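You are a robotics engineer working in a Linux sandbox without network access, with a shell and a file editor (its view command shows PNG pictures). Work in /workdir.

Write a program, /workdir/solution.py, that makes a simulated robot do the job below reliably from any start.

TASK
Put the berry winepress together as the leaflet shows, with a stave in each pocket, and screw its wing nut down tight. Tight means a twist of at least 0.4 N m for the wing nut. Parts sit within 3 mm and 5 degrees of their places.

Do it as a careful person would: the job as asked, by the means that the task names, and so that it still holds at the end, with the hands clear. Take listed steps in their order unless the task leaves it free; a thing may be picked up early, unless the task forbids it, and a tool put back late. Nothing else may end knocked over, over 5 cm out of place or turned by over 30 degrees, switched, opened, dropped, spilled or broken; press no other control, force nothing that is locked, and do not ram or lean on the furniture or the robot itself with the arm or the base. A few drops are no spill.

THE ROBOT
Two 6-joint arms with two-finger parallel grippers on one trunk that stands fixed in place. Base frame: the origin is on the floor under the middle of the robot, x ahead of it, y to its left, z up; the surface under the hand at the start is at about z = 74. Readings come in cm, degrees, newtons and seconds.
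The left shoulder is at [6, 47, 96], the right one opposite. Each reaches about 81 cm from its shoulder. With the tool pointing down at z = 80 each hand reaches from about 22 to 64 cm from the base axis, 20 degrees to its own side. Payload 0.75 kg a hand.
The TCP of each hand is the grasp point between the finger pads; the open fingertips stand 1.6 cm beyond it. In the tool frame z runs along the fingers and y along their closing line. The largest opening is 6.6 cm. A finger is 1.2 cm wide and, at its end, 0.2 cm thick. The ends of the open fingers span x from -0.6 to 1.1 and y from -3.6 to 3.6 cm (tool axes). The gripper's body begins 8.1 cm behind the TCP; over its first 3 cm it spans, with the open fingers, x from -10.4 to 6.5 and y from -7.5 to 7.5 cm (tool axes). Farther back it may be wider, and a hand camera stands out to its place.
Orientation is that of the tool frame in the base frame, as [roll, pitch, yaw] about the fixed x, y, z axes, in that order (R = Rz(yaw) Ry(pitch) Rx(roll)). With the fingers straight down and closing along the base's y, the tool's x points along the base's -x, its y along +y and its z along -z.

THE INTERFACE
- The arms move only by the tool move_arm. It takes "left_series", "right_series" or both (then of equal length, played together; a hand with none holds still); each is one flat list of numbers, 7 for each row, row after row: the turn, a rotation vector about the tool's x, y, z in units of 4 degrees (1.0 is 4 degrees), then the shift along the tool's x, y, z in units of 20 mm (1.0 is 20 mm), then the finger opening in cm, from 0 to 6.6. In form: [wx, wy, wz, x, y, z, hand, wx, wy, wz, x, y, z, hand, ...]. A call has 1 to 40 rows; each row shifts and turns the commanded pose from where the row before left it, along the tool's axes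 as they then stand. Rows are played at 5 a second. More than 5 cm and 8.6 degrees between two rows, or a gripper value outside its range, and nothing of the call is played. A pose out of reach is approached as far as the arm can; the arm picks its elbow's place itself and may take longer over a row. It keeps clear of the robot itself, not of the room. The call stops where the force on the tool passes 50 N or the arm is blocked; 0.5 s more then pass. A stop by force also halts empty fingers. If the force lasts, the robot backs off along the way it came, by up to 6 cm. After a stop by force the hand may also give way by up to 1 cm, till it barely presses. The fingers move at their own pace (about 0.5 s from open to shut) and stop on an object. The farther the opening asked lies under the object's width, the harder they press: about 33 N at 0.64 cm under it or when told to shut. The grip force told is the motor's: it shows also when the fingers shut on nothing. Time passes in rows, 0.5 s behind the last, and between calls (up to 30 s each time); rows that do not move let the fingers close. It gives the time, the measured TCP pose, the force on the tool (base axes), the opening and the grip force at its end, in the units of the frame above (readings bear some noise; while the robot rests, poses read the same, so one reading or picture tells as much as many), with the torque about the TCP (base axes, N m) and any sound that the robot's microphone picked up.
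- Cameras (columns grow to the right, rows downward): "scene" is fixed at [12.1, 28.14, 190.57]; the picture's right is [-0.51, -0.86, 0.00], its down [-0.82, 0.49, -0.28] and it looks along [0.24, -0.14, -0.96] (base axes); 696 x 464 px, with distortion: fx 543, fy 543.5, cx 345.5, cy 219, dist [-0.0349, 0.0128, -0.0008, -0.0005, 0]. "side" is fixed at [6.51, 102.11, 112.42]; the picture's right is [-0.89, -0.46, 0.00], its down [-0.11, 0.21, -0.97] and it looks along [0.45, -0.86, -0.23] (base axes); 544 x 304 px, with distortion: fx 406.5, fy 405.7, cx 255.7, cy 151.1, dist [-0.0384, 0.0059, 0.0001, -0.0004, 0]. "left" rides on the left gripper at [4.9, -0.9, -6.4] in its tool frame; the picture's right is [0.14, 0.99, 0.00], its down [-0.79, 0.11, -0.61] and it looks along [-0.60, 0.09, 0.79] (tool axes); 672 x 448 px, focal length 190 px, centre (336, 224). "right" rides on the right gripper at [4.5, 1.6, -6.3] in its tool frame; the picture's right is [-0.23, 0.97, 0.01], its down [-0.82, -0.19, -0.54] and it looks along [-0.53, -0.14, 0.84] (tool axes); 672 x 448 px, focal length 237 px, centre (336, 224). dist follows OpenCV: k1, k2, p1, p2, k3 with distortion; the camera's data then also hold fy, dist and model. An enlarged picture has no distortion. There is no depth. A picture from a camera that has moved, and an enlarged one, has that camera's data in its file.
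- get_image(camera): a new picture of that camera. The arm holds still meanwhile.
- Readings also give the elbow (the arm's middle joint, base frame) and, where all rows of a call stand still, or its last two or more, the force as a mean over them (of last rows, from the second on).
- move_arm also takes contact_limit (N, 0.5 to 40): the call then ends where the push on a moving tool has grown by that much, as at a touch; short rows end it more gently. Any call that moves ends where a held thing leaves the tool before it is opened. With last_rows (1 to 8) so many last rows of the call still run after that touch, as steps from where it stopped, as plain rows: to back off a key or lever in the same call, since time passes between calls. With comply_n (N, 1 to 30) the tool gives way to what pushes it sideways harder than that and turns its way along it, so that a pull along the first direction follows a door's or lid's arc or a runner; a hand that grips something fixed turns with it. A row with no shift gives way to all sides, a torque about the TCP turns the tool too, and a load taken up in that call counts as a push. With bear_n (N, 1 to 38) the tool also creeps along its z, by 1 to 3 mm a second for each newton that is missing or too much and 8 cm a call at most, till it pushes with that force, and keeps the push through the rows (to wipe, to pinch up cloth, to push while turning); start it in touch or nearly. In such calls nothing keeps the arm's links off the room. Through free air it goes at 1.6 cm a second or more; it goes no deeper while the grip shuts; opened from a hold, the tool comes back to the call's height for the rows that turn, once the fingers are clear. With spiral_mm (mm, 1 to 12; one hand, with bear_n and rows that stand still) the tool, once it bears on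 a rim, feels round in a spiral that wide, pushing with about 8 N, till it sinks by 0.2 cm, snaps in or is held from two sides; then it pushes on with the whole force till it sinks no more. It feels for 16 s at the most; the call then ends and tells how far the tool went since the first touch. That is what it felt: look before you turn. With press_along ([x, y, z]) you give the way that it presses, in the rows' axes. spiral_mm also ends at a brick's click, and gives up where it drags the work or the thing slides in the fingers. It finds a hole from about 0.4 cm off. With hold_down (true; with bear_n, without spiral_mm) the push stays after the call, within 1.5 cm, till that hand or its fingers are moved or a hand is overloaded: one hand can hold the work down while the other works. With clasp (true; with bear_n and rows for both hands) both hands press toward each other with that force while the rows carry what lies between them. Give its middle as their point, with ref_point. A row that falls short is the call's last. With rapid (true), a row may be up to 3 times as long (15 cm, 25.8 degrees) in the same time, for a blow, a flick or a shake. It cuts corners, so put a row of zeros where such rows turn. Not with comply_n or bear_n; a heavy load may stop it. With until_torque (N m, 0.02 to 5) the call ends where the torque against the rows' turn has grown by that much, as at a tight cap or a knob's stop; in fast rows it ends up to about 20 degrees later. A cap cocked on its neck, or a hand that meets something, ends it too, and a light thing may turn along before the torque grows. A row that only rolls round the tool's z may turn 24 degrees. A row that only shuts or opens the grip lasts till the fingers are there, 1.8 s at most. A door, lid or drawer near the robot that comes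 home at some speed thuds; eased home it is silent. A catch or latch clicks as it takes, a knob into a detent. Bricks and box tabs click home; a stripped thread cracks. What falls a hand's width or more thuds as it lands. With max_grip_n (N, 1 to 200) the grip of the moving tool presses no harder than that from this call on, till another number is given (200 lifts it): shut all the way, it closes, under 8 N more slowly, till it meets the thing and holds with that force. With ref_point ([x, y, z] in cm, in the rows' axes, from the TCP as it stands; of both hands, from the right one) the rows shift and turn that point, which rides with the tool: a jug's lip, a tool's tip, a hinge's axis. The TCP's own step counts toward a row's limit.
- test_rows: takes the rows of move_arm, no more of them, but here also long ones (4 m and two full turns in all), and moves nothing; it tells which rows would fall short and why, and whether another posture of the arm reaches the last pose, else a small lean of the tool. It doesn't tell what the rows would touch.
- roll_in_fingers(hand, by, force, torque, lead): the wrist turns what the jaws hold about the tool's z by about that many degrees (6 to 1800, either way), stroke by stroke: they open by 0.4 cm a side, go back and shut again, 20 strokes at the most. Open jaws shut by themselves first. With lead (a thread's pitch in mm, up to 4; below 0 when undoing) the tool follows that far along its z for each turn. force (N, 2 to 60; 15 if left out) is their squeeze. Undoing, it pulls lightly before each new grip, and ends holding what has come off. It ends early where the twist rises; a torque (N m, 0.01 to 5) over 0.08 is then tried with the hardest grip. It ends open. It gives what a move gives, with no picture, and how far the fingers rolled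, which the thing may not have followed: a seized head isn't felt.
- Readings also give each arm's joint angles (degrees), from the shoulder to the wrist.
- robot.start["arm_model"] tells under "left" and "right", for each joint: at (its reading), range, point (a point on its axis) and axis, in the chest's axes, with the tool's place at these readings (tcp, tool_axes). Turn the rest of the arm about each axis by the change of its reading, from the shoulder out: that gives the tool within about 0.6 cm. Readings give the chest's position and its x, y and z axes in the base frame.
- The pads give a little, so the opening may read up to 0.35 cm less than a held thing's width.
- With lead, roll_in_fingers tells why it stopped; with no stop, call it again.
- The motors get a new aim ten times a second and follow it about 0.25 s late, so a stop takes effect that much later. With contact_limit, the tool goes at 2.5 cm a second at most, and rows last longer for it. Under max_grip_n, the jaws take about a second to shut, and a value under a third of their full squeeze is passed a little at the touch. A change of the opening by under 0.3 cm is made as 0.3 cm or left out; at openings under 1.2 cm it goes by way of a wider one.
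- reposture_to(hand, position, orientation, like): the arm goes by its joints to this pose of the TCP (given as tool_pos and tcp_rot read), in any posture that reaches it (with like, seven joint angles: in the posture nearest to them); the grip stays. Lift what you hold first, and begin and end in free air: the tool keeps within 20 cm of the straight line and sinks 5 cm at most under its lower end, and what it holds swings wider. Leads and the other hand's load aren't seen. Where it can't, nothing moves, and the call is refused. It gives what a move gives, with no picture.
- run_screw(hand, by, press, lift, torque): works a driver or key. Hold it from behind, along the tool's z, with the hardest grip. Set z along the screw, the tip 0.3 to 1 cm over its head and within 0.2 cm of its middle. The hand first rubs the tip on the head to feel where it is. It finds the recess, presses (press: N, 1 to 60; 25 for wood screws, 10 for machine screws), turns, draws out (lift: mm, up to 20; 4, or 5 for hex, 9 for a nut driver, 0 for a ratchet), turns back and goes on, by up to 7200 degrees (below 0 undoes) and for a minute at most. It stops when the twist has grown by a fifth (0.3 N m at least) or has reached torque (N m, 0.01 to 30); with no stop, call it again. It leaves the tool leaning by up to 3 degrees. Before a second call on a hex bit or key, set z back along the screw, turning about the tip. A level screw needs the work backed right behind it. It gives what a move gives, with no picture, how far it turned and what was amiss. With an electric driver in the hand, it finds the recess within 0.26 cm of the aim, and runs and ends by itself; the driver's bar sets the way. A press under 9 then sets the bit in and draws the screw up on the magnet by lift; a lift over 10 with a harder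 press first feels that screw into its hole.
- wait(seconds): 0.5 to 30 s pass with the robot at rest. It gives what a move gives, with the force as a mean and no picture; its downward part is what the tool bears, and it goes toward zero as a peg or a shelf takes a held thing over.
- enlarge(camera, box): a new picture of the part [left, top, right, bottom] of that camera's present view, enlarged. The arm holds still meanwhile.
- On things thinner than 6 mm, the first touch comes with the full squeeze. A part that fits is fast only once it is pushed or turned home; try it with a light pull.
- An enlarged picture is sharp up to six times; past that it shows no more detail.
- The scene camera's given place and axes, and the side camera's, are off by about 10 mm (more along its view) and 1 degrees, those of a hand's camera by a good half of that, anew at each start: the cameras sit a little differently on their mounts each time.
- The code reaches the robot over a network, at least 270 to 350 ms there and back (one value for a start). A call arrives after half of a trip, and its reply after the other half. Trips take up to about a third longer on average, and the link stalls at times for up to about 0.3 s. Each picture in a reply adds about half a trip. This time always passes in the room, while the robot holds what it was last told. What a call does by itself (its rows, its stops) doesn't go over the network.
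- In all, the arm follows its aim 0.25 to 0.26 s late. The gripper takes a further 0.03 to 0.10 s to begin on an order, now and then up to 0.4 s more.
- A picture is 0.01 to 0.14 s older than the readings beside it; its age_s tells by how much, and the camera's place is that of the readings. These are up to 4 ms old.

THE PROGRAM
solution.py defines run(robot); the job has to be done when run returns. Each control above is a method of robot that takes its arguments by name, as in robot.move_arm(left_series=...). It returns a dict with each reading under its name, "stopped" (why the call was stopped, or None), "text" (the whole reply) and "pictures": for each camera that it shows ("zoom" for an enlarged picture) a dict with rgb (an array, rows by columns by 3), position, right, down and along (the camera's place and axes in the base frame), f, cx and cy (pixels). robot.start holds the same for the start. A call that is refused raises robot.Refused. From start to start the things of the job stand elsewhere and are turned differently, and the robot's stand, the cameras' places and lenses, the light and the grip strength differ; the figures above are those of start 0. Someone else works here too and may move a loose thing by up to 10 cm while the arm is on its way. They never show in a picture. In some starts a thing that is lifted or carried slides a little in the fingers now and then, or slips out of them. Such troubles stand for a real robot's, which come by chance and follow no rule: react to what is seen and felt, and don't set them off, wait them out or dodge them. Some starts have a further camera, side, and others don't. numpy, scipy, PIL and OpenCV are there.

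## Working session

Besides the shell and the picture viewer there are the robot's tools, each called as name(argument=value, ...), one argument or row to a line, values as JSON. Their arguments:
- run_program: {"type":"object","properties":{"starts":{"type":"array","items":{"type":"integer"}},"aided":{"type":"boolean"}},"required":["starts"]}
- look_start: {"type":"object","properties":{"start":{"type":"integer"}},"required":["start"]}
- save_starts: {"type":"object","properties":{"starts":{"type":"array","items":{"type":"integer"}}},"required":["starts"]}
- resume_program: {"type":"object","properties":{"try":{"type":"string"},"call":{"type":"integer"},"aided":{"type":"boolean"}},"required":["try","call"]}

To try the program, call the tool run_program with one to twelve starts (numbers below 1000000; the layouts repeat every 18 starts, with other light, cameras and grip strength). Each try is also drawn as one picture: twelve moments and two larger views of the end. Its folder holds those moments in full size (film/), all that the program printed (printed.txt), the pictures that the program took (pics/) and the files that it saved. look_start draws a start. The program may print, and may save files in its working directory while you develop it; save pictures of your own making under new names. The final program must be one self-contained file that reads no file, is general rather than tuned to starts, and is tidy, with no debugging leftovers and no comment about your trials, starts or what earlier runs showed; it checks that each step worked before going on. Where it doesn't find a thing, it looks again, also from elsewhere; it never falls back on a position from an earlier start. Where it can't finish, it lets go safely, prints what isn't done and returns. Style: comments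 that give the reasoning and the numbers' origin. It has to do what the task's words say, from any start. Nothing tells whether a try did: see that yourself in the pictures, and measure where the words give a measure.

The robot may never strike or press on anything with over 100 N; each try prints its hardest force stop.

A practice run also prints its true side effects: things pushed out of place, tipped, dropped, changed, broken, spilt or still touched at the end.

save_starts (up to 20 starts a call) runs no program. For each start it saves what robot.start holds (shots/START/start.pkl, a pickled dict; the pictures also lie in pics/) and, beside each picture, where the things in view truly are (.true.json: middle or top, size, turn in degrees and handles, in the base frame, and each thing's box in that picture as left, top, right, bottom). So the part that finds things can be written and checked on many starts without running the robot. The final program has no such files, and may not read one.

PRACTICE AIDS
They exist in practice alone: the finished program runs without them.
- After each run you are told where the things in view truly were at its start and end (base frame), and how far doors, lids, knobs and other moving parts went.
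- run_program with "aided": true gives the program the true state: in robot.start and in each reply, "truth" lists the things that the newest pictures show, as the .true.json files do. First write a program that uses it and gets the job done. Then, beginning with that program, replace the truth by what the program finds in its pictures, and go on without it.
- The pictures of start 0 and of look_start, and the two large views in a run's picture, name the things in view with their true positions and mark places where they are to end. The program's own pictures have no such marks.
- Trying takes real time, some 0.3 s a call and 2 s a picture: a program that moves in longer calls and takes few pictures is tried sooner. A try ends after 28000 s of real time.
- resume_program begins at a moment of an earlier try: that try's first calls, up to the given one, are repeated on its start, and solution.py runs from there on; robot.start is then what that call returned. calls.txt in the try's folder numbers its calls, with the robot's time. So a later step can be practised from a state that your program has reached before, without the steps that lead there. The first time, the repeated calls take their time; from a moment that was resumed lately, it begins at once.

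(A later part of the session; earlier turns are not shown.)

```bash
cd /workdir && cat src/80_skills.py src/85_nut.py
```

```text
# --------------------------------------------------------------------------
# Skills: taking a part, seeing how it sits in the fingers, putting it in.
# --------------------------------------------------------------------------

# Places of the left hand from which its camera watches the other's work: one out of
# that one's reach, and two that see the press some 30 degrees farther round.
POSTS = np.array([(30, 42, 106), (54, 46, 102), (24, 20, 108)])


class Fitter:
    """One hand works while the other's camera watches from the side."""

    def __init__(self, bench):
        self.bench = bench

    def watch(self, arm, T, post=POSTS[0]):
        """Parks an arm with its camera on the pose T."""
        place = post * np.sign(arm.shoulder)
        sight = T[:3, 3] - place
        tilt = np.arctan2(norm(sight[:2]), -sight[2])
        q = np.clip(arm.posture(pose(rot_z(bearing(sight)) @ rot_y(np.pi - tilt), place)), LOWEST, HIGHEST)
        worker = apply(self.bench.other(arm).tool(), np.outer([0, -HAND], UP))
        if norm(q - arm.goal) > 0.3 and norm(worker - place).min() > 26:      # each hand is 13 cm round
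            self.bench.travel(arm, q, 3)
            arm.fingers(WIDE)
        if arm.correction is None:      # from so far off, the calibrated camera still errs by up to 0.3 cm
            arm.correction = self.bench.correction(arm, 1)

    def rise(self, arm):
        """Lifts the hand straight up until its load and its open fingers are clear of everything."""
        T, points = arm.tool(arm.goal), np.vstack([arm.points(), arm.hand.points(WIDE)])
        heights = np.arange(0, self.bench.relief(BERTH).depth(T, points) + BERTH + 1, 0.5)
        reachable = leeway(arm.posture(shifted(T, heights[:, None] * UP))) > min(leeway(arm.goal), 0) - 3 * DEG
        if reachable[1:2].any():
            arm.line(shifted(T, heights[np.logical_and.accumulate(reachable)].max() * UP))

    def peer(self, arm, T, thing):
        """Goes to the tool pose T or, where the camera of a leaning hand would look past the
        thing, as far back from there and dipped as brings it into the picture."""
        ahead, relief = unit(T[:3, 2] * [1, 1, 0]), self.bench.relief(BERTH)
        q = arm.posture(T)
        for back in range(2, 16, 2):
            _, down, along = apply(inv(arm.camera(q)) @ thing.T, thing.body.centre)
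            V = pose(rot_of(np.cross(UP, ahead) * 2 * back * DEG) @ T[:3, :3], T[:3, 3] - back * ahead)
            farther = arm.posture(shifted(V, max(relief.depth(V, arm.points()) + BERTH, 0) * UP))
            if -down < 0.7 * along or leeway(farther) < 0:      # the pictures end at 0.95 or more
                break
            q = farther
        self.bench.travel(arm, q)

    def look(self, arm, thing, guesses, slack):
        """Fits a thing to close-ups by both hands' cameras, which see it from two sides.
        Each guess is tried with a wide and a narrow search, as the wide one may
        take an edge for its near neighbour."""
        views = [camera.view(surroundings(thing.body, guesses[0], 1.5)) for camera in (arm, self.bench.other(arm))]
        others, best = self.bench.scenery(views[0], thing), None
        for T in guesses:
            fits = [refine(views, thing.body, T, slack, others, reaches) for reaches in (NEAR, NEAR[-3:])]
            fit = max(fits, key=lambda fit: fit.score)
            # The first guess is by far the likeliest, and a later one counts less if it has few edges to show.
            if best is None or fit.score * min(fit.count / max(best.count, 2 * FEW), 1) > max(best.score, SEEN):
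                best = fit
            if best.score > FOUND:
                break
        trace("fit", "look", views, thing.body, best, others)
        if best.score > 0.2:        # over two views, a wrong fit finds a tenth of the edges, a right one a third
            return best
        if thing is arm.load and best.count < FEW:      # it is hidden, but the fingers still feel it
            return Fit(guesses[0])
        raise Trouble(f"the {thing.name} is not seen where it should be")

    def search_press(self, thing):
        """Searches for a part that has fallen onto the press, in close-ups by three cameras."""
        bench, base = self.bench, self.bench.base
        for arm in bench.arms:
            self.watch(arm, base.T @ pose(p=DECK * UP))
        views = [camera.view(surroundings(base.body, base.T, 0)) for camera in (bench.scene, *bench.arms)]
        others = bench.scenery(views[0])
        fit = tumbled(views, thing, base.T[:3, 3], bench.relief(CELL), others)
        trace("fit", "tumbled", views, thing.body, fit, others)
        return fit if fit.score > SEEN and fit.count > 2 * FEW else Fit(None)

    def group(self, thing):
        """The things that move as one with a thing, and their body in the frame of the first."""
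        bench = self.bench
        for rack in bench.standing():
            if rack.name == "rack":
                slots = (rack.T @ slot_poses(bench.scale))[:, :3, 3]
                staves = [stave for stave in bench.standing(rack) if norm(slots - stave.T[:3, 3]).min() < 0.7]
                if thing in (rack, *staves):
                    return [rack, *staves], loaded_rack_body(bench.scale, [inv(rack.T) @ stave.T for stave in staves])
        return [thing], thing.body

    def sight(self, arm, thing):
        """Corrects a thing's pose from a close-up by the hand that is about to take it."""
        things, body = self.group(thing)
        T = things[0].T
        within = [inv(T) @ member.T for member in things]
        view = arm.view(surroundings(body, T, 2))
        others = self.bench.scenery(view, *things)
        level = pose(T[:3, :3].T, body.centre)
        slack = about(level, [0.8, 0.8, 0.1, 0.004, 0.004, 0.06])
        fit = refine([view], body, sweep(view, body, T, 1.4, others)[1], slack, others, prior=T)
        trace("fit", "take", [view], body, fit, others)
        fit = perched(view, body, fit, others) or fit
        trace("  moved by", untwist(inv(T) @ fit.T))
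        for member in things:
            member.T = None
        T = fit.T if fit.score > SEEN else self.bench.search(things[0].name, body).T
        for member, place in zip(things, within):
            member.T = None if T is None else T @ place
        if T is not fit.T:
            raise Trouble(f"the {thing.name} was no longer in its place")

    def tip_up(self, arm, thing, grasp):
        """Brings the lower finger under the rim of a part that lies on its head, and
        lifts until the part lies along the fingers.  It pivots on the far edge of its hub."""
        ahead = unit(arm.tool()[:3, 2] * [1, 1, 0])
        pivot = np.r_[(thing.T[:3, 3] + 1.8 * ahead)[:2], self.bench.table]
        T = pose(rot_of(ASLANT * np.cross(UP, ahead)), pivot) @ shifted(thing.T, -pivot)
        thing.T = shifted(T, (pivot[2] - apply(T, thing.body.points)[:, 2].min()) * UP)
        arm.fingers(grasp.width + 2)
        arm.line(thing.T @ grasp.T, 0.3)

    def grip(self, move):
        """Grips a thing.  Gives False, with nothing touched, if a closer look calls for a new plan."""
        bench, arm, thing, grasp = self.bench, move.arm, move.thing, move.grasp
        self.watch(bench.other(arm), move.place.T)
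        thing.T, arm.opening = move.pose, WIDE
        self.peer(arm, shifted(move.pose @ grasp.T, move.lift * UP), thing)
        if move.place.holds(thing):
            self.check(arm, thing, thing.T)
        else:
            self.sight(arm, thing)
        T = thing.T @ grasp.T
        if norm((T - move.pose @ grasp.T)[:3, 3]) > 0.6 or move.place.has(thing):
            return False
        bench.travel(arm, arm.posture(shifted(T, move.lift * UP)))
        arm.opening = grasp.opening
        for height in (2.2, 0):
            arm.line(shifted(T, height * UP), 0.5 + height / 4)
            arm.settle(shifted(T, height * UP), PAD, 0.12)
        if grasp.tipped:
            grasp = grasp.tipped
            self.tip_up(arm, thing, grasp)
        width = arm.fingers(0)
        trace("  gripped", width, round(grasp.width, 2), arm.miss(T, PAD))
        if not -0.45 < width - grasp.width < 0.3:       # the pads give by up to 0.35 cm
            arm.fingers(grasp.opening)
            raise Trouble(f"the fingers missed the {thing.name}")
        hold = inv(arm.tool()) @ thing.T
        arm.load, arm.grasp = thing, grasp
        arm.hold = shifted(hold, -apply(hold @ grasp.T, PAD) * [0, 1, 0])       # the fingers centre it
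        return True

    def lift(self, arm):
        """Lifts the load.  If it lies with its edge under the tray, it comes out sideways first."""
        bench, thing, T = self.bench, arm.load, arm.tool(arm.goal)
        points = apply(inv(bench.base.T) @ thing.T, thing.body.points) / bench.scale
        under = TRAY_RADIUS + 0.4 - norm(points[:, :2]).min()
        if under > 0 and points[:, 2].min() < 1:
            T = shifted(T, under * unit((thing.T - bench.base.T)[:3, 3]) + 0.15 * UP)
            arm.line(T, 0.3)
        arm.line(shifted(T, 2 * UP), 0.4)
        self.rise(arm)

    def inspect_hold(self, arm, posts=()):
        """Measures how the load sits in the fingers, from further posts too while its
        foot is unsure.  Gives how far that was from where it was thought to be."""
        tool, foot = arm.tool(), arm.hold[:3, 3]
        slack = about(inv(arm.hold) @ pose(p=PAD), [0.4, 0.1, 0.4, 0.04, 0.1, 0.04])
        swings = pose(rot_y(np.array([0, -15, 15, -30, 30, -45, 45]) * DEG), PAD) @ pose(p=-PAD)
        guesses = np.vstack([shifted(tool @ swings @ arm.hold, -sunk * UP) for sunk in (0, 0.7, 1.4, 2.1)])
        fit = self.look(arm, arm.load, guesses, slack)
        for post in posts:
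            if fit.spread[:2].max() > 0.11:     # a third of what the chamfers take in
                self.watch(self.bench.other(arm), fit.T, post)
                fit = min(fit, self.look(arm, arm.load, [fit.T], slack), key=lambda fit: fit.spread[:2].max())
        trace("  slid", untwist(pose(p=-PAD) @ inv(tool) @ fit.T @ inv(arm.hold) @ pose(p=PAD)) / [1, 1, 1, DEG, DEG, DEG], round(fit.score, 2), fit.spread[:3])
        arm.hold = inv(tool) @ fit.T
        arm.grasp = arm.grasp.as_held(arm.hold)
        return norm(arm.hold[:3, 3] - foot)

    def spot_for(self, arm, stance=np.eye(4)):
        """The free place on the table that is easiest to serve with the load as it is held."""
        planner, spots = Planner(self.bench, arm.load, [arm], [arm.grasp]), self.bench.spots(arm.load)
        for spot in spots:
            spot.poses = spot.poses @ stance
        return min(spots, key=lambda spot: planner.access(spot, False).cost.min())

    def bring(self, arm, place):
        """Carries the load over a place.  Gives its pose there, and how far above that to let go."""
        planned = None
        while planned is not arm.grasp:
            planned = arm.grasp
            access = Planner(self.bench, arm.load, [arm], [planned]).access(place, False)
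            cost, T, lift, fall = (x[0, 0] for x in access)
            if not np.isfinite(cost):
                raise Trouble(f"the {arm.load.name} cannot be put down as it is held")
            self.bench.travel(arm, arm.posture(shifted(T @ planned.T, lift * UP)))
            self.inspect_hold(arm)
        trace("  over place: lift %.1f fall %.2f" % (lift, fall))
        return T, fall

    def lower(self, arm, T, entry, height):
        """Lowers the load into its counterpart, to a height above the pose T."""
        def go(z, step):
            tool = shifted(T, z * UP) @ inv(arm.hold)
            arm.line(tool, step)
            return tool, arm.hold[:3, 3]

        def foot():
            return (arm.tool() @ arm.hold - T)[:3, 3]

        for _ in range(4):
            aim = entry + 0.5
            arm.settle(*go(aim + 0.8, 0.8), 0.22)
            arm.settle(*go(aim, 0.3))
            if self.inspect_hold(arm, POSTS[1:] if entry else ()) > 0.1 and foot()[2] > entry - 0.3:
                arm.settle(*go(aim, 0.3))
            # Sliding freely, the arm lags by 0.5 cm at most.  At 0.8 cm it presses with some 9 N.
            while foot()[2] > height + 0.15 and foot()[2] - aim < 0.8:
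                aim -= min(foot()[2] - height, 1.6)
                go(aim, 0.12 if foot()[2] > entry else 0.3)
                trace("  down", round(aim, 2), foot(), arm.reading("force"))
            if foot()[2] - aim > 0.4:
                go(foot()[2] - 0.25, 1)     # or the hand would spring down as it lets go
            out = shifted(arm.tool(arm.goal), (entry + 1.3 - foot()[2]) * UP)
            self.inspect_hold(arm)
            if norm(foot()[:2]) < 0.4 and foot()[2] < np.clip(entry - 0.35, 0.3, height + 2):
                return
            arm.line(out, 0.5)      # back the way it came, before the aim is bettered
        raise Trouble(f"the {arm.load.name} does not go in")

    def check(self, arm, thing, T):
        """Lifts the hand off a thing that should be at the pose T, and looks at where it is."""
        thing.T = T
        self.rise(arm)
        arm.fingers(WIDE)
        self.peer(arm, arm.tool(arm.goal), thing)
        thing.T = None      # lost, unless it is seen
        thing.T = self.look(arm, thing, shifted(T, np.outer([0, 1, 2], UP)), [0.2, 0.2, 0.5, 0.04, 0.04, 0.04]).T
        trace("  sits", untwist(inv(T) @ thing.T) / [1, 1, 1, DEG, DEG, DEG])

    def let_go(self, arm, T):
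        thing = arm.load
        arm.fingers(arm.grasp.release)
        arm.load = None
        self.check(arm, thing, T)

    def put(self, arm, place):
        T, fall = self.bring(arm, place)
        self.lower(arm, T, place.entry, fall if place.entry else -0.3)      # on the table, until it touches
        self.let_go(arm, T)

    def stand_up(self, arm):
        """Stands up an overturned load: rests it aslant on the rim of its foot, and draws back.
        Even the nut balances only at 45 degrees, so the load sinks onto its foot."""
        thing = arm.load
        self.inspect_hold(arm)
        R = rot_of(ASLANT * np.cross(UP, unit(arm.hold[2, :3] * [1, 1, 0])))
        T = self.bring(arm, self.spot_for(arm, pose(R, -(thing.body.points @ R[2]).min() * UP)))[0]
        self.lower(arm, T, 0, -0.1)
        arm.fingers(arm.grasp.release)
        arm.load = thing.T = None
        arm.line(arm.tool(arm.goal) @ pose(p=-3.5 * UP), 0.25)
        self.rise(arm)

    def press(self, arm, place):
        """Presses home and centres a load that has stuck short of its seat."""
        T = min(place.poses[place.costs == 0], key=lambda T: norm(turn_of(inv(T) @ arm.load.T)))
        aim = tool = T @ inv(arm.hold)
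        for push in (0, 8, 16, 4, 0, 0):        # the hoop, which fits tightest, goes home under 7 to 15 N
            arm.follow([arm.posture(aim)], push)
            trace("  pressed", push, arm.miss(tool, PAD), arm.miss(tool, arm.hold[:3, 3]), arm.reading("force"))
            aim = shifted(aim, -np.clip(0.6 * arm.miss(tool, arm.hold[:3, 3]), -0.12, 0.12) * [1, 1, 0])
        place.within = min(place.within + 0.025, 0.28)      # what pressing does not better may use up the reserve
        self.let_go(arm, T)
# --------------------------------------------------------------------------
# The wing nut.  So far out, a leaning hand cannot go round with it, so it is
# started in the fingers, run down with a fingertip on its wings, and gripped
# again for the last twist.
# --------------------------------------------------------------------------

PITCH = 0.175       # cm a turn
TIGHT = 1.1         # N m as read: the 0.4 asked for, up to 0.3 of friction in the reading, and a reserve


class Nut:
    """The wing nut on its way down the spindle."""

    def __init__(self, fitter, seat):
        self.fitter, self.bench, self.seat = fitter, fitter.bench, seat
        self.thing = self.bench.named("wing nut")[0]

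    def height(self):
        return self.thing.T[2, 3] - self.seat.T[2, 3]

    def on_spindle(self):
        return self.thing.T is not None and norm((self.thing.T - self.seat.T)[:2, 3]) < 0.4

    def start(self, arm):
        """Sets the held nut on the spindle, whose cone takes 0.37 cm of it, and turns
        it on under a light push, as far as the arm goes with ease."""
        fitter, turns = self.fitter, np.arange(45, -61, -3) * DEG
        poses = shifted(fitter.bring(arm, self.seat)[0], (self.seat.entry - 0.37) * UP) @ pose(rot_z(turns))
        costs = sum(strain(arm.posture(shifted(poses, z * UP) @ inv(arm.hold))) for z in (0, 2))
        easy = (costs < min(costs[turns == 0]) + 4) | (turns == 0)
        stretches = np.cumsum(~easy)
        poses = poses[easy & (stretches == stretches[turns == 0])]
        arm.line(shifted(poses[0], 2 * UP) @ inv(arm.hold))
        fitter.lower(arm, shifted(poses[0], -UP), 1.55, 0.8)
        postures = arm.posture(poses @ inv(arm.hold))
        arm.follow(postures, 4)
        arm.follow(postures[-1:])
        trace("  nut turned", (arm.tool() @ arm.hold - poses[0])[:3, 3], len(poses) * 3)
        fitter.let_go(arm, poses[-1])

    def look(self, arm, yaw):
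        """Measures the nut's pose, given about where its wings point."""
        thing = self.thing
        guesses = pose(rot_z(yaw + np.array([0, -25, 25, -50, 50, -75, 75]) * DEG), thing.T[:3, 3])
        thing.T = None      # lost, unless it is seen
        thing.T = self.fitter.look(arm, thing, guesses, [0.1, 0.1, 0.2, 0.01, 0.01, 0.2]).T
        trace("  nut height %.3f yaw %.1f" % (self.height(), yaw_of(thing.T) / DEG))

    def plan_stroke(self, arm, centre):
        """The sense (1 is clockwise), the angles about the centre and the tool's poses of a stroke
        that leaves the wings in line with the arm.  On the table it may go either way round."""
        away, s, relief = bearing(centre - arm.shoulder), self.bench.scale, self.bench.relief(0.4, self.thing)
        tip, options = np.array([3.4 * s, 0, (-1 if self.thing.has_fallen() else -0.2) * s]), []
        for sense, tilt in product((1,) if self.on_spindle() else (1, -1), (30, 36, 42, 48)):
            # The fingers push from 16 degrees behind the wing's middle, and come down 30 degrees behind it.
            first = (sense * (bearing(self.thing.T[:3, 0]) - away) - 25 * DEG) % np.pi + 55 * DEG
            angles = away + sense * np.append(np.arange(first, 17 * DEG, -8 * DEG), 15 * DEG)
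            way = pose(rot_z(away) @ rot_y(np.pi - tilt * DEG), centre + rot_z(angles) @ tip) @ pose(p=-TIP * UP)
            cost = strain(arm.posture(shifted(way, 3 * UP))).max() + tilt / 12 + first
            if np.isfinite(cost) and (self.on_spindle() or relief.depth(way, arm.hand.points(0)).max() < 0):
                options.append((cost, sense, angles, way))
        if not options:
            raise Trouble("the wing nut is out of reach")
        return min(options, key=lambda option: option[0])[1:]

    def stroke(self, step):
        """With shut fingers, pushes a wing on the half circle that leads away from
        the arm.  Gives whether the nut went along all the way."""
        bench, centre = self.bench, apply(self.thing.T, 2.4 * self.bench.scale * UP)
        arm = min(bench.arms, key=lambda arm: norm(centre - arm.shoulder))
        sense, angles, way = self.plan_stroke(arm, centre)
        self.fitter.watch(bench.other(arm), self.thing.T)
        arm.opening = 0
        bench.travel(arm, arm.posture(shifted(way[0], 3.5 * UP)), 1.0)
        arm.line(way[0], 0.6)
        arm.settle(way[0], TIP * UP, 0.2)
        for k in range(1, len(way), step):
            arm.follow(arm.posture(way[k:k + step]))
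            reached = bearing(apply(arm.tool(), TIP * UP) - centre)
            lag, force = sense * wrap(reached - angles[k:k + step][-1]), norm(arm.reading("force"))
            trace("  push", round(reached / DEG) % 360, "lag %.1f force %.0f" % (lag / DEG, force))
            # A free nut holds the fingers back by 7 degrees at most, and friction reads as up to 28 N.
            free = lag < 14 * DEG and force < 36
            if not free:
                break
        back = way[np.abs(wrap(angles - reached - sense * 8 * DEG)).argmin()]
        arm.line(back)
        arm.line(shifted(back, 3.5 * UP))
        if self.on_spindle():
            self.look(arm, reached - 16 * DEG)
        else:
            self.thing.T = None     # on the table it slides as it turns
        return free

    def twist(self):
        """Grips the hub and turns it clockwise.  Where the pads slip, the fingers come
        to bear on the wings 40 degrees on.  Gives whether the nut got tight."""
        bench, s, options = self.bench, self.bench.scale, []
        turns = np.arange(24, -121, -4) * DEG
        poses = pose(rot_z(yaw_of(self.thing.T)), self.seat.T[:3, 3] + max(self.height(), 0) * UP)
        for arm, tilt, half in product(bench.arms, (24, 33, 41, 48), (0, np.pi)):
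            grasp = Grasp(s * UP, half, tilt * DEG, 0, 3 * s, WIDE, 0)
            way = poses @ pose(rot_z(turns)) @ grasp.T
            costs = strain(arm.posture(way)) + strain(arm.posture(shifted(way, 4.5 * UP)))
            for k in np.flatnonzero(np.isfinite(costs) & (turns > -56 * DEG)):
                end = k + np.logical_and.accumulate(np.isfinite(costs[k:])).sum()
                short = max(turns[end - 1] / DEG + 76, 0) + 3 * max(7 - (end - k), 0)
                options.append((costs[k] + grasp.cost + abs(turns[k] / DEG + 16) / 8 + short / 2, arm, way[k:end]))
        if not options:
            raise Trouble("neither hand can grip the wing nut")
        _, arm, way = min(options, key=lambda option: option[0])
        trace("  twist", arm.name, round(_, 1), len(way))
        self.fitter.watch(bench.other(arm), self.thing.T)
        arm.fingers(WIDE)
        bench.travel(arm, arm.posture(shifted(way[0], 4.5 * UP)))
        arm.line(way[0], 0.5)
        arm.settle(way[0], PAD, 0.15)
        arm.fingers(0)
        for T in way[1:]:
            arm.line(T, 0.3)
            torque = arm.reading("ft_torque")[2]
            trace("  torque", torque, arm.reading("force"), arm.width())
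            if torque > TIGHT:
                break
        arm.fingers(WIDE)
        self.fitter.rise(arm)
        self.look(arm, yaw_of(self.thing.T) - 15 * DEG)
        return torque > TIGHT

    def screw(self):
        """Runs the nut down and tightens it."""
        for _ in range(int(2 * max(self.height(), 0) / PITCH) + 8):
            # Small steps over the last turn and a half let the fingers meet the seat gently.
            if not self.stroke(1 if self.height() < 1.5 * PITCH else 8) and self.twist():
                if self.height() > 0.3:
                    raise Trouble("the wing nut binds above its seat")
                return
        raise Trouble("the wing nut does not get tight")
```

```bash
cd /workdir && cat src/90_run.py dev/t_right.py dev/latetest.py res.sh
```

```text
# --------------------------------------------------------------------------
# The job.
# --------------------------------------------------------------------------

# The leaflet's steps, with the height of each part's underside over the table.
STACK = {"drain disc": DECK, "stave": POCKET_FLOOR, "hoop": POCKET_FLOOR + STAVE_LENGTH - 1.35,
         "pressing plate": DECK + 1.8, "spacer block": DECK + 5.4, "thrust collar": DECK + 8.0, "wing nut": DECK + 9.2}

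# A picture or a plan with nothing usable in it can make the arithmetic fail; that is met like any other trouble.
SETBACKS = (Trouble, ArithmeticError, IndexError, ValueError, cv2.error)


class Job:
    """Decides each move anew from where the parts were last seen, so that it can go on after any trouble."""

    def __init__(self, bench):
        self.bench, self.fitter = bench, Fitter(bench)
        s, self.seats = bench.scale, {}
        for name, height in STACK.items():
            T = shifted(bench.base.T, s * height * UP)
            if name == "stave":
                poses = T @ pose(rot_z(np.arange(18, 360, 36) * DEG)) @ pose(rot_z(90 * DEG), (s * POCKET_RADIUS, 0, 0))
                self.seats[name] = [Place(T, 2, s * (DECK - height), 1.45 * s, 3 * DEG) for T in poses]
            elif name == "hoop":
                self.seats[name] = [Place(T, 2, 1.3 * s, 0.3)]
            else:
                self.seats[name] = [Place(T, 24, s * (SPINDLE_TOP - height), 2.0)]
        self.grasps = {name: grasps_for(name, s) for name in STACK}
        self.nut, self.tight = Nut(self.fitter, self.seats["wing nut"][0]), False
        self.presses, self.reviewed = 0, False

    def empty_seats(self, name):
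        if name == "wing nut" and self.nut.on_spindle():
            return []
        return [seat for seat in self.seats[name] if not any(map(seat.has, self.bench.named(name)))]

    def loose(self, name):
        return [thing for thing in self.bench.named(name) if not any(seat.has(thing) for seat in self.seats[name])]

    def on_press(self, thing):
        return thing.T is not None and norm((thing.T - self.bench.base.T)[:2, 3]) < TRAY_RADIUS

    def find(self, thing):
        """Searches for a lost part.  It may have fallen into a seat, back into its rack, or onto the press.
        In a seat it is taken to stand high, so that it gets looked at and pressed home."""
        bench = self.bench
        nests = [shifted(seat.T, 0.3 * UP) for seat in self.empty_seats(thing.name)]
        if thing.name == "wing nut":        # halfway up its thread, with its wings any way round
            nests = [T @ pose(rot_z(yaw * DEG), 0.4 * UP) for T in nests for yaw in (0, 60, 120)]
        if thing.name == "stave":
            nests += [T for rack in bench.standing() if rack.name == "rack" for T in rack.T @ slot_poses(bench.scale)]
        taken = np.array([other.T[:3, 3] for other in bench.standing()])
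        fit = bench.search(thing.name, nests=[T for T in nests if norm(taken - T[:3, 3]).min() > 0.7])
        if fit.score < FOUND:
            fit = max(fit, self.fitter.search_press(thing), key=lambda fit: fit.score)
        thing.T = fit.T

    def set_down(self, arm):
        """Stands a load on the table, if need be without seeing how it is held.
        What cannot be stood up as it is held goes back to where it lay."""
        thing, spot = arm.load, self.fitter.spot_for(arm)
        access = Planner(self.bench, thing, [arm], [arm.grasp]).access(spot, False)
        tool = (access.pose[0, 0] if np.isfinite(access.cost[0, 0]) else thing.T) @ arm.grasp.T
        try:
            self.fitter.put(arm, spot)
        except Trouble:
            if arm.load is not None and not arm.has_lost_load():
                self.bench.travel(arm, arm.posture(shifted(tool, 8 * UP)))
                arm.line(tool)
                arm.fingers(WIDE)
            arm.load = thing.T = None

    def free_hands(self):
        """After a step that did not work: leaves both hands empty, open and clear of everything."""
        for arm in self.bench.arms:
            if arm.has_lost_load():
                arm.load.T, arm.load = None, None
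            if arm.load is not None:
                self.fitter.rise(arm)
                self.set_down(arm)
            elif arm.opening == 0:
                arm.fingers(arm.width() + 0.6)
            self.fitter.rise(arm)
            arm.fingers(WIDE)

    def plan(self, name):
        """The next move for a kind of part."""
        bench, seats, grasps = self.bench, self.empty_seats(name), self.grasps[name]
        things = [thing for thing in self.loose(name) if thing.T is not None]
        if not things:
            raise Trouble(f"a {name} is not to be found")
        if things[0].is_overturned():
            return self.plan_grip(seats[0], things[0], rim_grasps(things[0], bench.scale))
        planner = Planner(bench, things[0], bench.arms, grasps)
        sources = [planner.access(place_of(thing), True) for thing in things]
        # Staves are shared out so that each pocket gets one that an arm can bring there, and
        # the pocket that has most to lose once its neighbours are filled comes first.
        filled = copy(bench)
        filled.things = bench.things + [Thing(name, bench.kit[name], seat.T) for seat in seats]
        taking = np.array([source.cost for source in sources]) + [grasp.cost for grasp in grasps]
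        now, later = (np.minimum([(taking + p.access(seat, False).cost).min((1, 2)) for seat in seats], 40)
                      for p in (planner, Planner(filled, things[0], bench.arms, grasps)))
        pairs = linear_sum_assignment(now + 0.3 * np.minimum(later - now, 8))
        k, t = (index[(later - 0.9 * now)[pairs].argmax()] for index in pairs)
        move = planner.first_move(things[t], sources[t], seats[k], bench.spots(things[t]) if now[k, t] > 16 else [])
        trace("PLAN", name, self.seats[name].index(seats[k]), "%.1f" % move.cost, move.arm.name, move.grasp.tag, "" if move.place is seats[k] else move.place.T[:3, 3])
        return move

    def plan_grip(self, seat, thing, grasps):
        """The grip on a stuck or fallen part, at the side that stands highest."""
        bench, moves = self.bench, []
        planner = Planner(bench, thing, bench.arms, grasps)
        for T in place_of(thing).poses:
            access = planner.access(Place(T, 1), True)
            for (a, g), cost in np.ndenumerate(access.cost):
                higher = T[2, :2] @ apply(grasps[g].T, PAD)[:2]
                cost += grasps[g].cost - 20 * higher        # 0.2 cm of height outweigh an awkward posture
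                moves.append(Move(cost, thing, bench.arms[a], grasps[g], T, access.lift[a, g], seat))
        move = min(moves, key=lambda move: move.cost)
        trace("PRESS", thing.name, "%.1f" % move.cost, move.arm.name, move.grasp.tag, apply(inv(seat.T) @ move.pose @ move.grasp.T, PAD))
        return move

    def review(self):
        """Looks at whether all staves still stand in their pockets, as the hoop will hide them.
        One that does not stand out from its neighbours in the side views is looked at from above."""
        bench, self.reviewed = self.bench, True
        for arm in bench.arms:
            self.fitter.watch(arm, self.seats["hoop"][0].T)
        for stave in bench.named("stave"):
            T, stave.T = stave.T, None
            fit = self.fitter.look(arm, stave, shifted(T, np.outer([0, 1, 2], UP)), [0.1, 0.1, 0.5, 0.02, 0.02, 0.02])
            if fit.score > FOUND or bench.examine(bench.scene, stave.body, fit.T, [0]).score > SURE:
                stave.T = T if norm((fit.T - T)[:3, 3]) < 0.3 else fit.T      # it was measured from closer by

    def steps_left(self):
        return [name for name in STACK if self.empty_seats(name) or name == "wing nut" and not self.tight]

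    def advance(self, name):
        """Makes one move toward getting a kind of part in place."""
        if not self.empty_seats(name):
            self.nut.screw()
            self.tight = True
            hoop = self.bench.named("hoop")[0]      # it has play, and the fingers have worked close to it since
            self.fitter.check(self.bench.arms[0], hoop, hoop.T)
            return
        stuck = [pair for pair in product(self.empty_seats(name), self.loose(name)) if Place.holds(*pair)]
        # What four pushes have not brought home is taken out and put in anew.
        self.presses = self.presses + 1 if stuck and self.presses < 4 else 0
        if name == "hoop" and not self.reviewed and not any(map(self.on_press, self.loose(name))):
            return self.review()
        move = self.plan_grip(*stuck[0], self.grasps[name]) if self.presses else self.plan(name)
        if not np.isfinite(move.cost):
            if name != "wing nut":
                move.thing.T = None     # it may have been seen wrongly
                raise Trouble(f"no hand can bring the {name} to its place")
            self.nut.stroke(8)      # far out, it can be gripped only with its wings in line with the arm
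            return
        try:
            self.carry_out(move)
        except Trouble:
            move.grasp.cost += 1.5      # so that a grasp which keeps failing gives way to another
            raise

    def carry_out(self, move):
        """Grips the part, and presses it home or takes it to the move's place."""
        if not self.fitter.grip(move):
            return
        if self.presses:
            return self.fitter.press(move.arm, move.place)
        self.reviewed = False
        self.fitter.lift(move.arm)
        if move.thing.is_overturned():
            self.fitter.stand_up(move.arm)
        elif move.place is self.nut.seat:
            self.nut.start(move.arm)
        else:
            self.fitter.put(move.arm, move.place)

    def work(self):
        """Goes on through troubles, within reason: if all goes well, the job takes 18 moves."""
        troubles, troubled = Counter(), False
        for _ in range(100):
            stage = sum(len(self.empty_seats(name)) for name in STACK)
            if not self.steps_left() or troubles[stage] > 7:
                break
            try:
                if troubled:
                    self.free_hands()
                troubled = False
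                trace("state", self)
                for thing in self.bench.things:
                    if thing.T is None and thing.name in STACK:
                        self.find(thing)
                if self.steps_left():
                    self.advance(self.steps_left()[0])
            except SETBACKS as trouble:
                trace("TROUBLE", trouble)
                print(f"A step did not work: {trouble}.")
                troubles[stage], troubled = troubles[stage] + 1, True

    def withdraw(self):
        """Sets down what is still held and draws both arms up."""
        for _ in range(3):
            try:
                self.free_hands()
                return self.bench.fold()
            except SETBACKS as trouble:
                print(f"The hands did not get clear: {trouble}.")


def run(robot):
    bench = Bench(robot)
    for _ in range(2):
        try:
            bench.survey()
            break
        except SETBACKS as trouble:
            print(f"The survey did not work: {trouble}.")
    else:
        print("Nothing is put together.")
        return
    job = Job(bench)
    job.work()
    job.withdraw()
    trace("END", job)
    left = job.steps_left()
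    print(f"Not done: {', '.join(left)}." if left else "The press is together and its nut is tight.")
from harness import *
import harness; harness.say=lambda *a: None
job,b,pics,_=pickle.load(open('/workdir/runs/066_start135/states/678.pkl','rb')); b.kit=kit_bodies(b.scale); H.bench=b
J=Job(b); rng=np.random.default_rng(1)
for name,side in (('wing nut',1),('wing nut',3),('pressing plate',1),('pressing plate',2),('drain disc',1),('hoop',1)):
    th=b.named(name)[0]; T0=th.T; out=[]
    for p in ([69,-36],[45,-32],[60,20],[62,-8]):
        row=''
        for yaw in range(0,360,45):
            th.T=pose(rot_z(yaw*DEG),np.r_[p,b.table])@rests(name,th.body)[side][0]
            m=J.plan_grip(J.seats[name][0],th,rim_grasps(th,b.scale)); row+=m.arm.name[0] if np.isfinite(m.cost) else '.'
        out.append(row)
    th.T=T0; print(name,side,*out)
import sys; sys.path.insert(0,'/workdir/dev')
from harness import *
import harness
rng=np.random.default_rng()
ORDER=["drain disc","hoop","pressing plate","spacer block","thrust collar","wing nut","wing nut"]
todo=ORDER[rng.integers(0,6):]
bring0,sp0=Fitter.bring,Fitter.search_press
def bring(self,arm,place):
    T,fall=bring0(self,arm,place)
    if place.entry and todo and arm.load.name==todo[0]:
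        todo.pop(0); a=rng.uniform(0,6.3); off=np.r_[rng.uniform(0.5,4)*np.array([np.cos(a),np.sin(a)]),rng.uniform(0.5,3)]
        self.bench.travel(arm,np.clip(arm.posture(shifted(arm.tool(arm.goal),off)),LOWEST,HIGHEST))
        w=min(arm.width()+2,WIDE); arm.link.call('move_arm',**{arm.name+'_series':([0]*6+[w])*6}); arm.opening=w
        say('INJECT',arm.load.name,off); self.bench.scene.view()
        say('  TRUE',[(np.round(t['centre']-self.bench.base.T[:3,3],1),t['tilt']) for t in true_of(arm.load.name,None)])
        arm.grasp=copy(arm.grasp); arm.grasp.width=99
        raise Trouble('injected')
    return T,fall
def sp(self,thing):
    H.keep=True; T=sp0(self,thing); H.keep=False
    self.bench.scene.view(); say('  TRUE',[(t['centre'],t['tilt']) for t in true_of(thing.name,None)][:1],None if T is None else apply(T,thing.body.centre))
    return T
Fitter.bring,Fitter.search_press=bring,sp
dv.print=lambda *a: None
run=guarded(dv.run)
#!/bin/bash
sed "s/RUN/$1/; s/CALL/$2/g" ${3:-dev/resume.py} > solution.py
```

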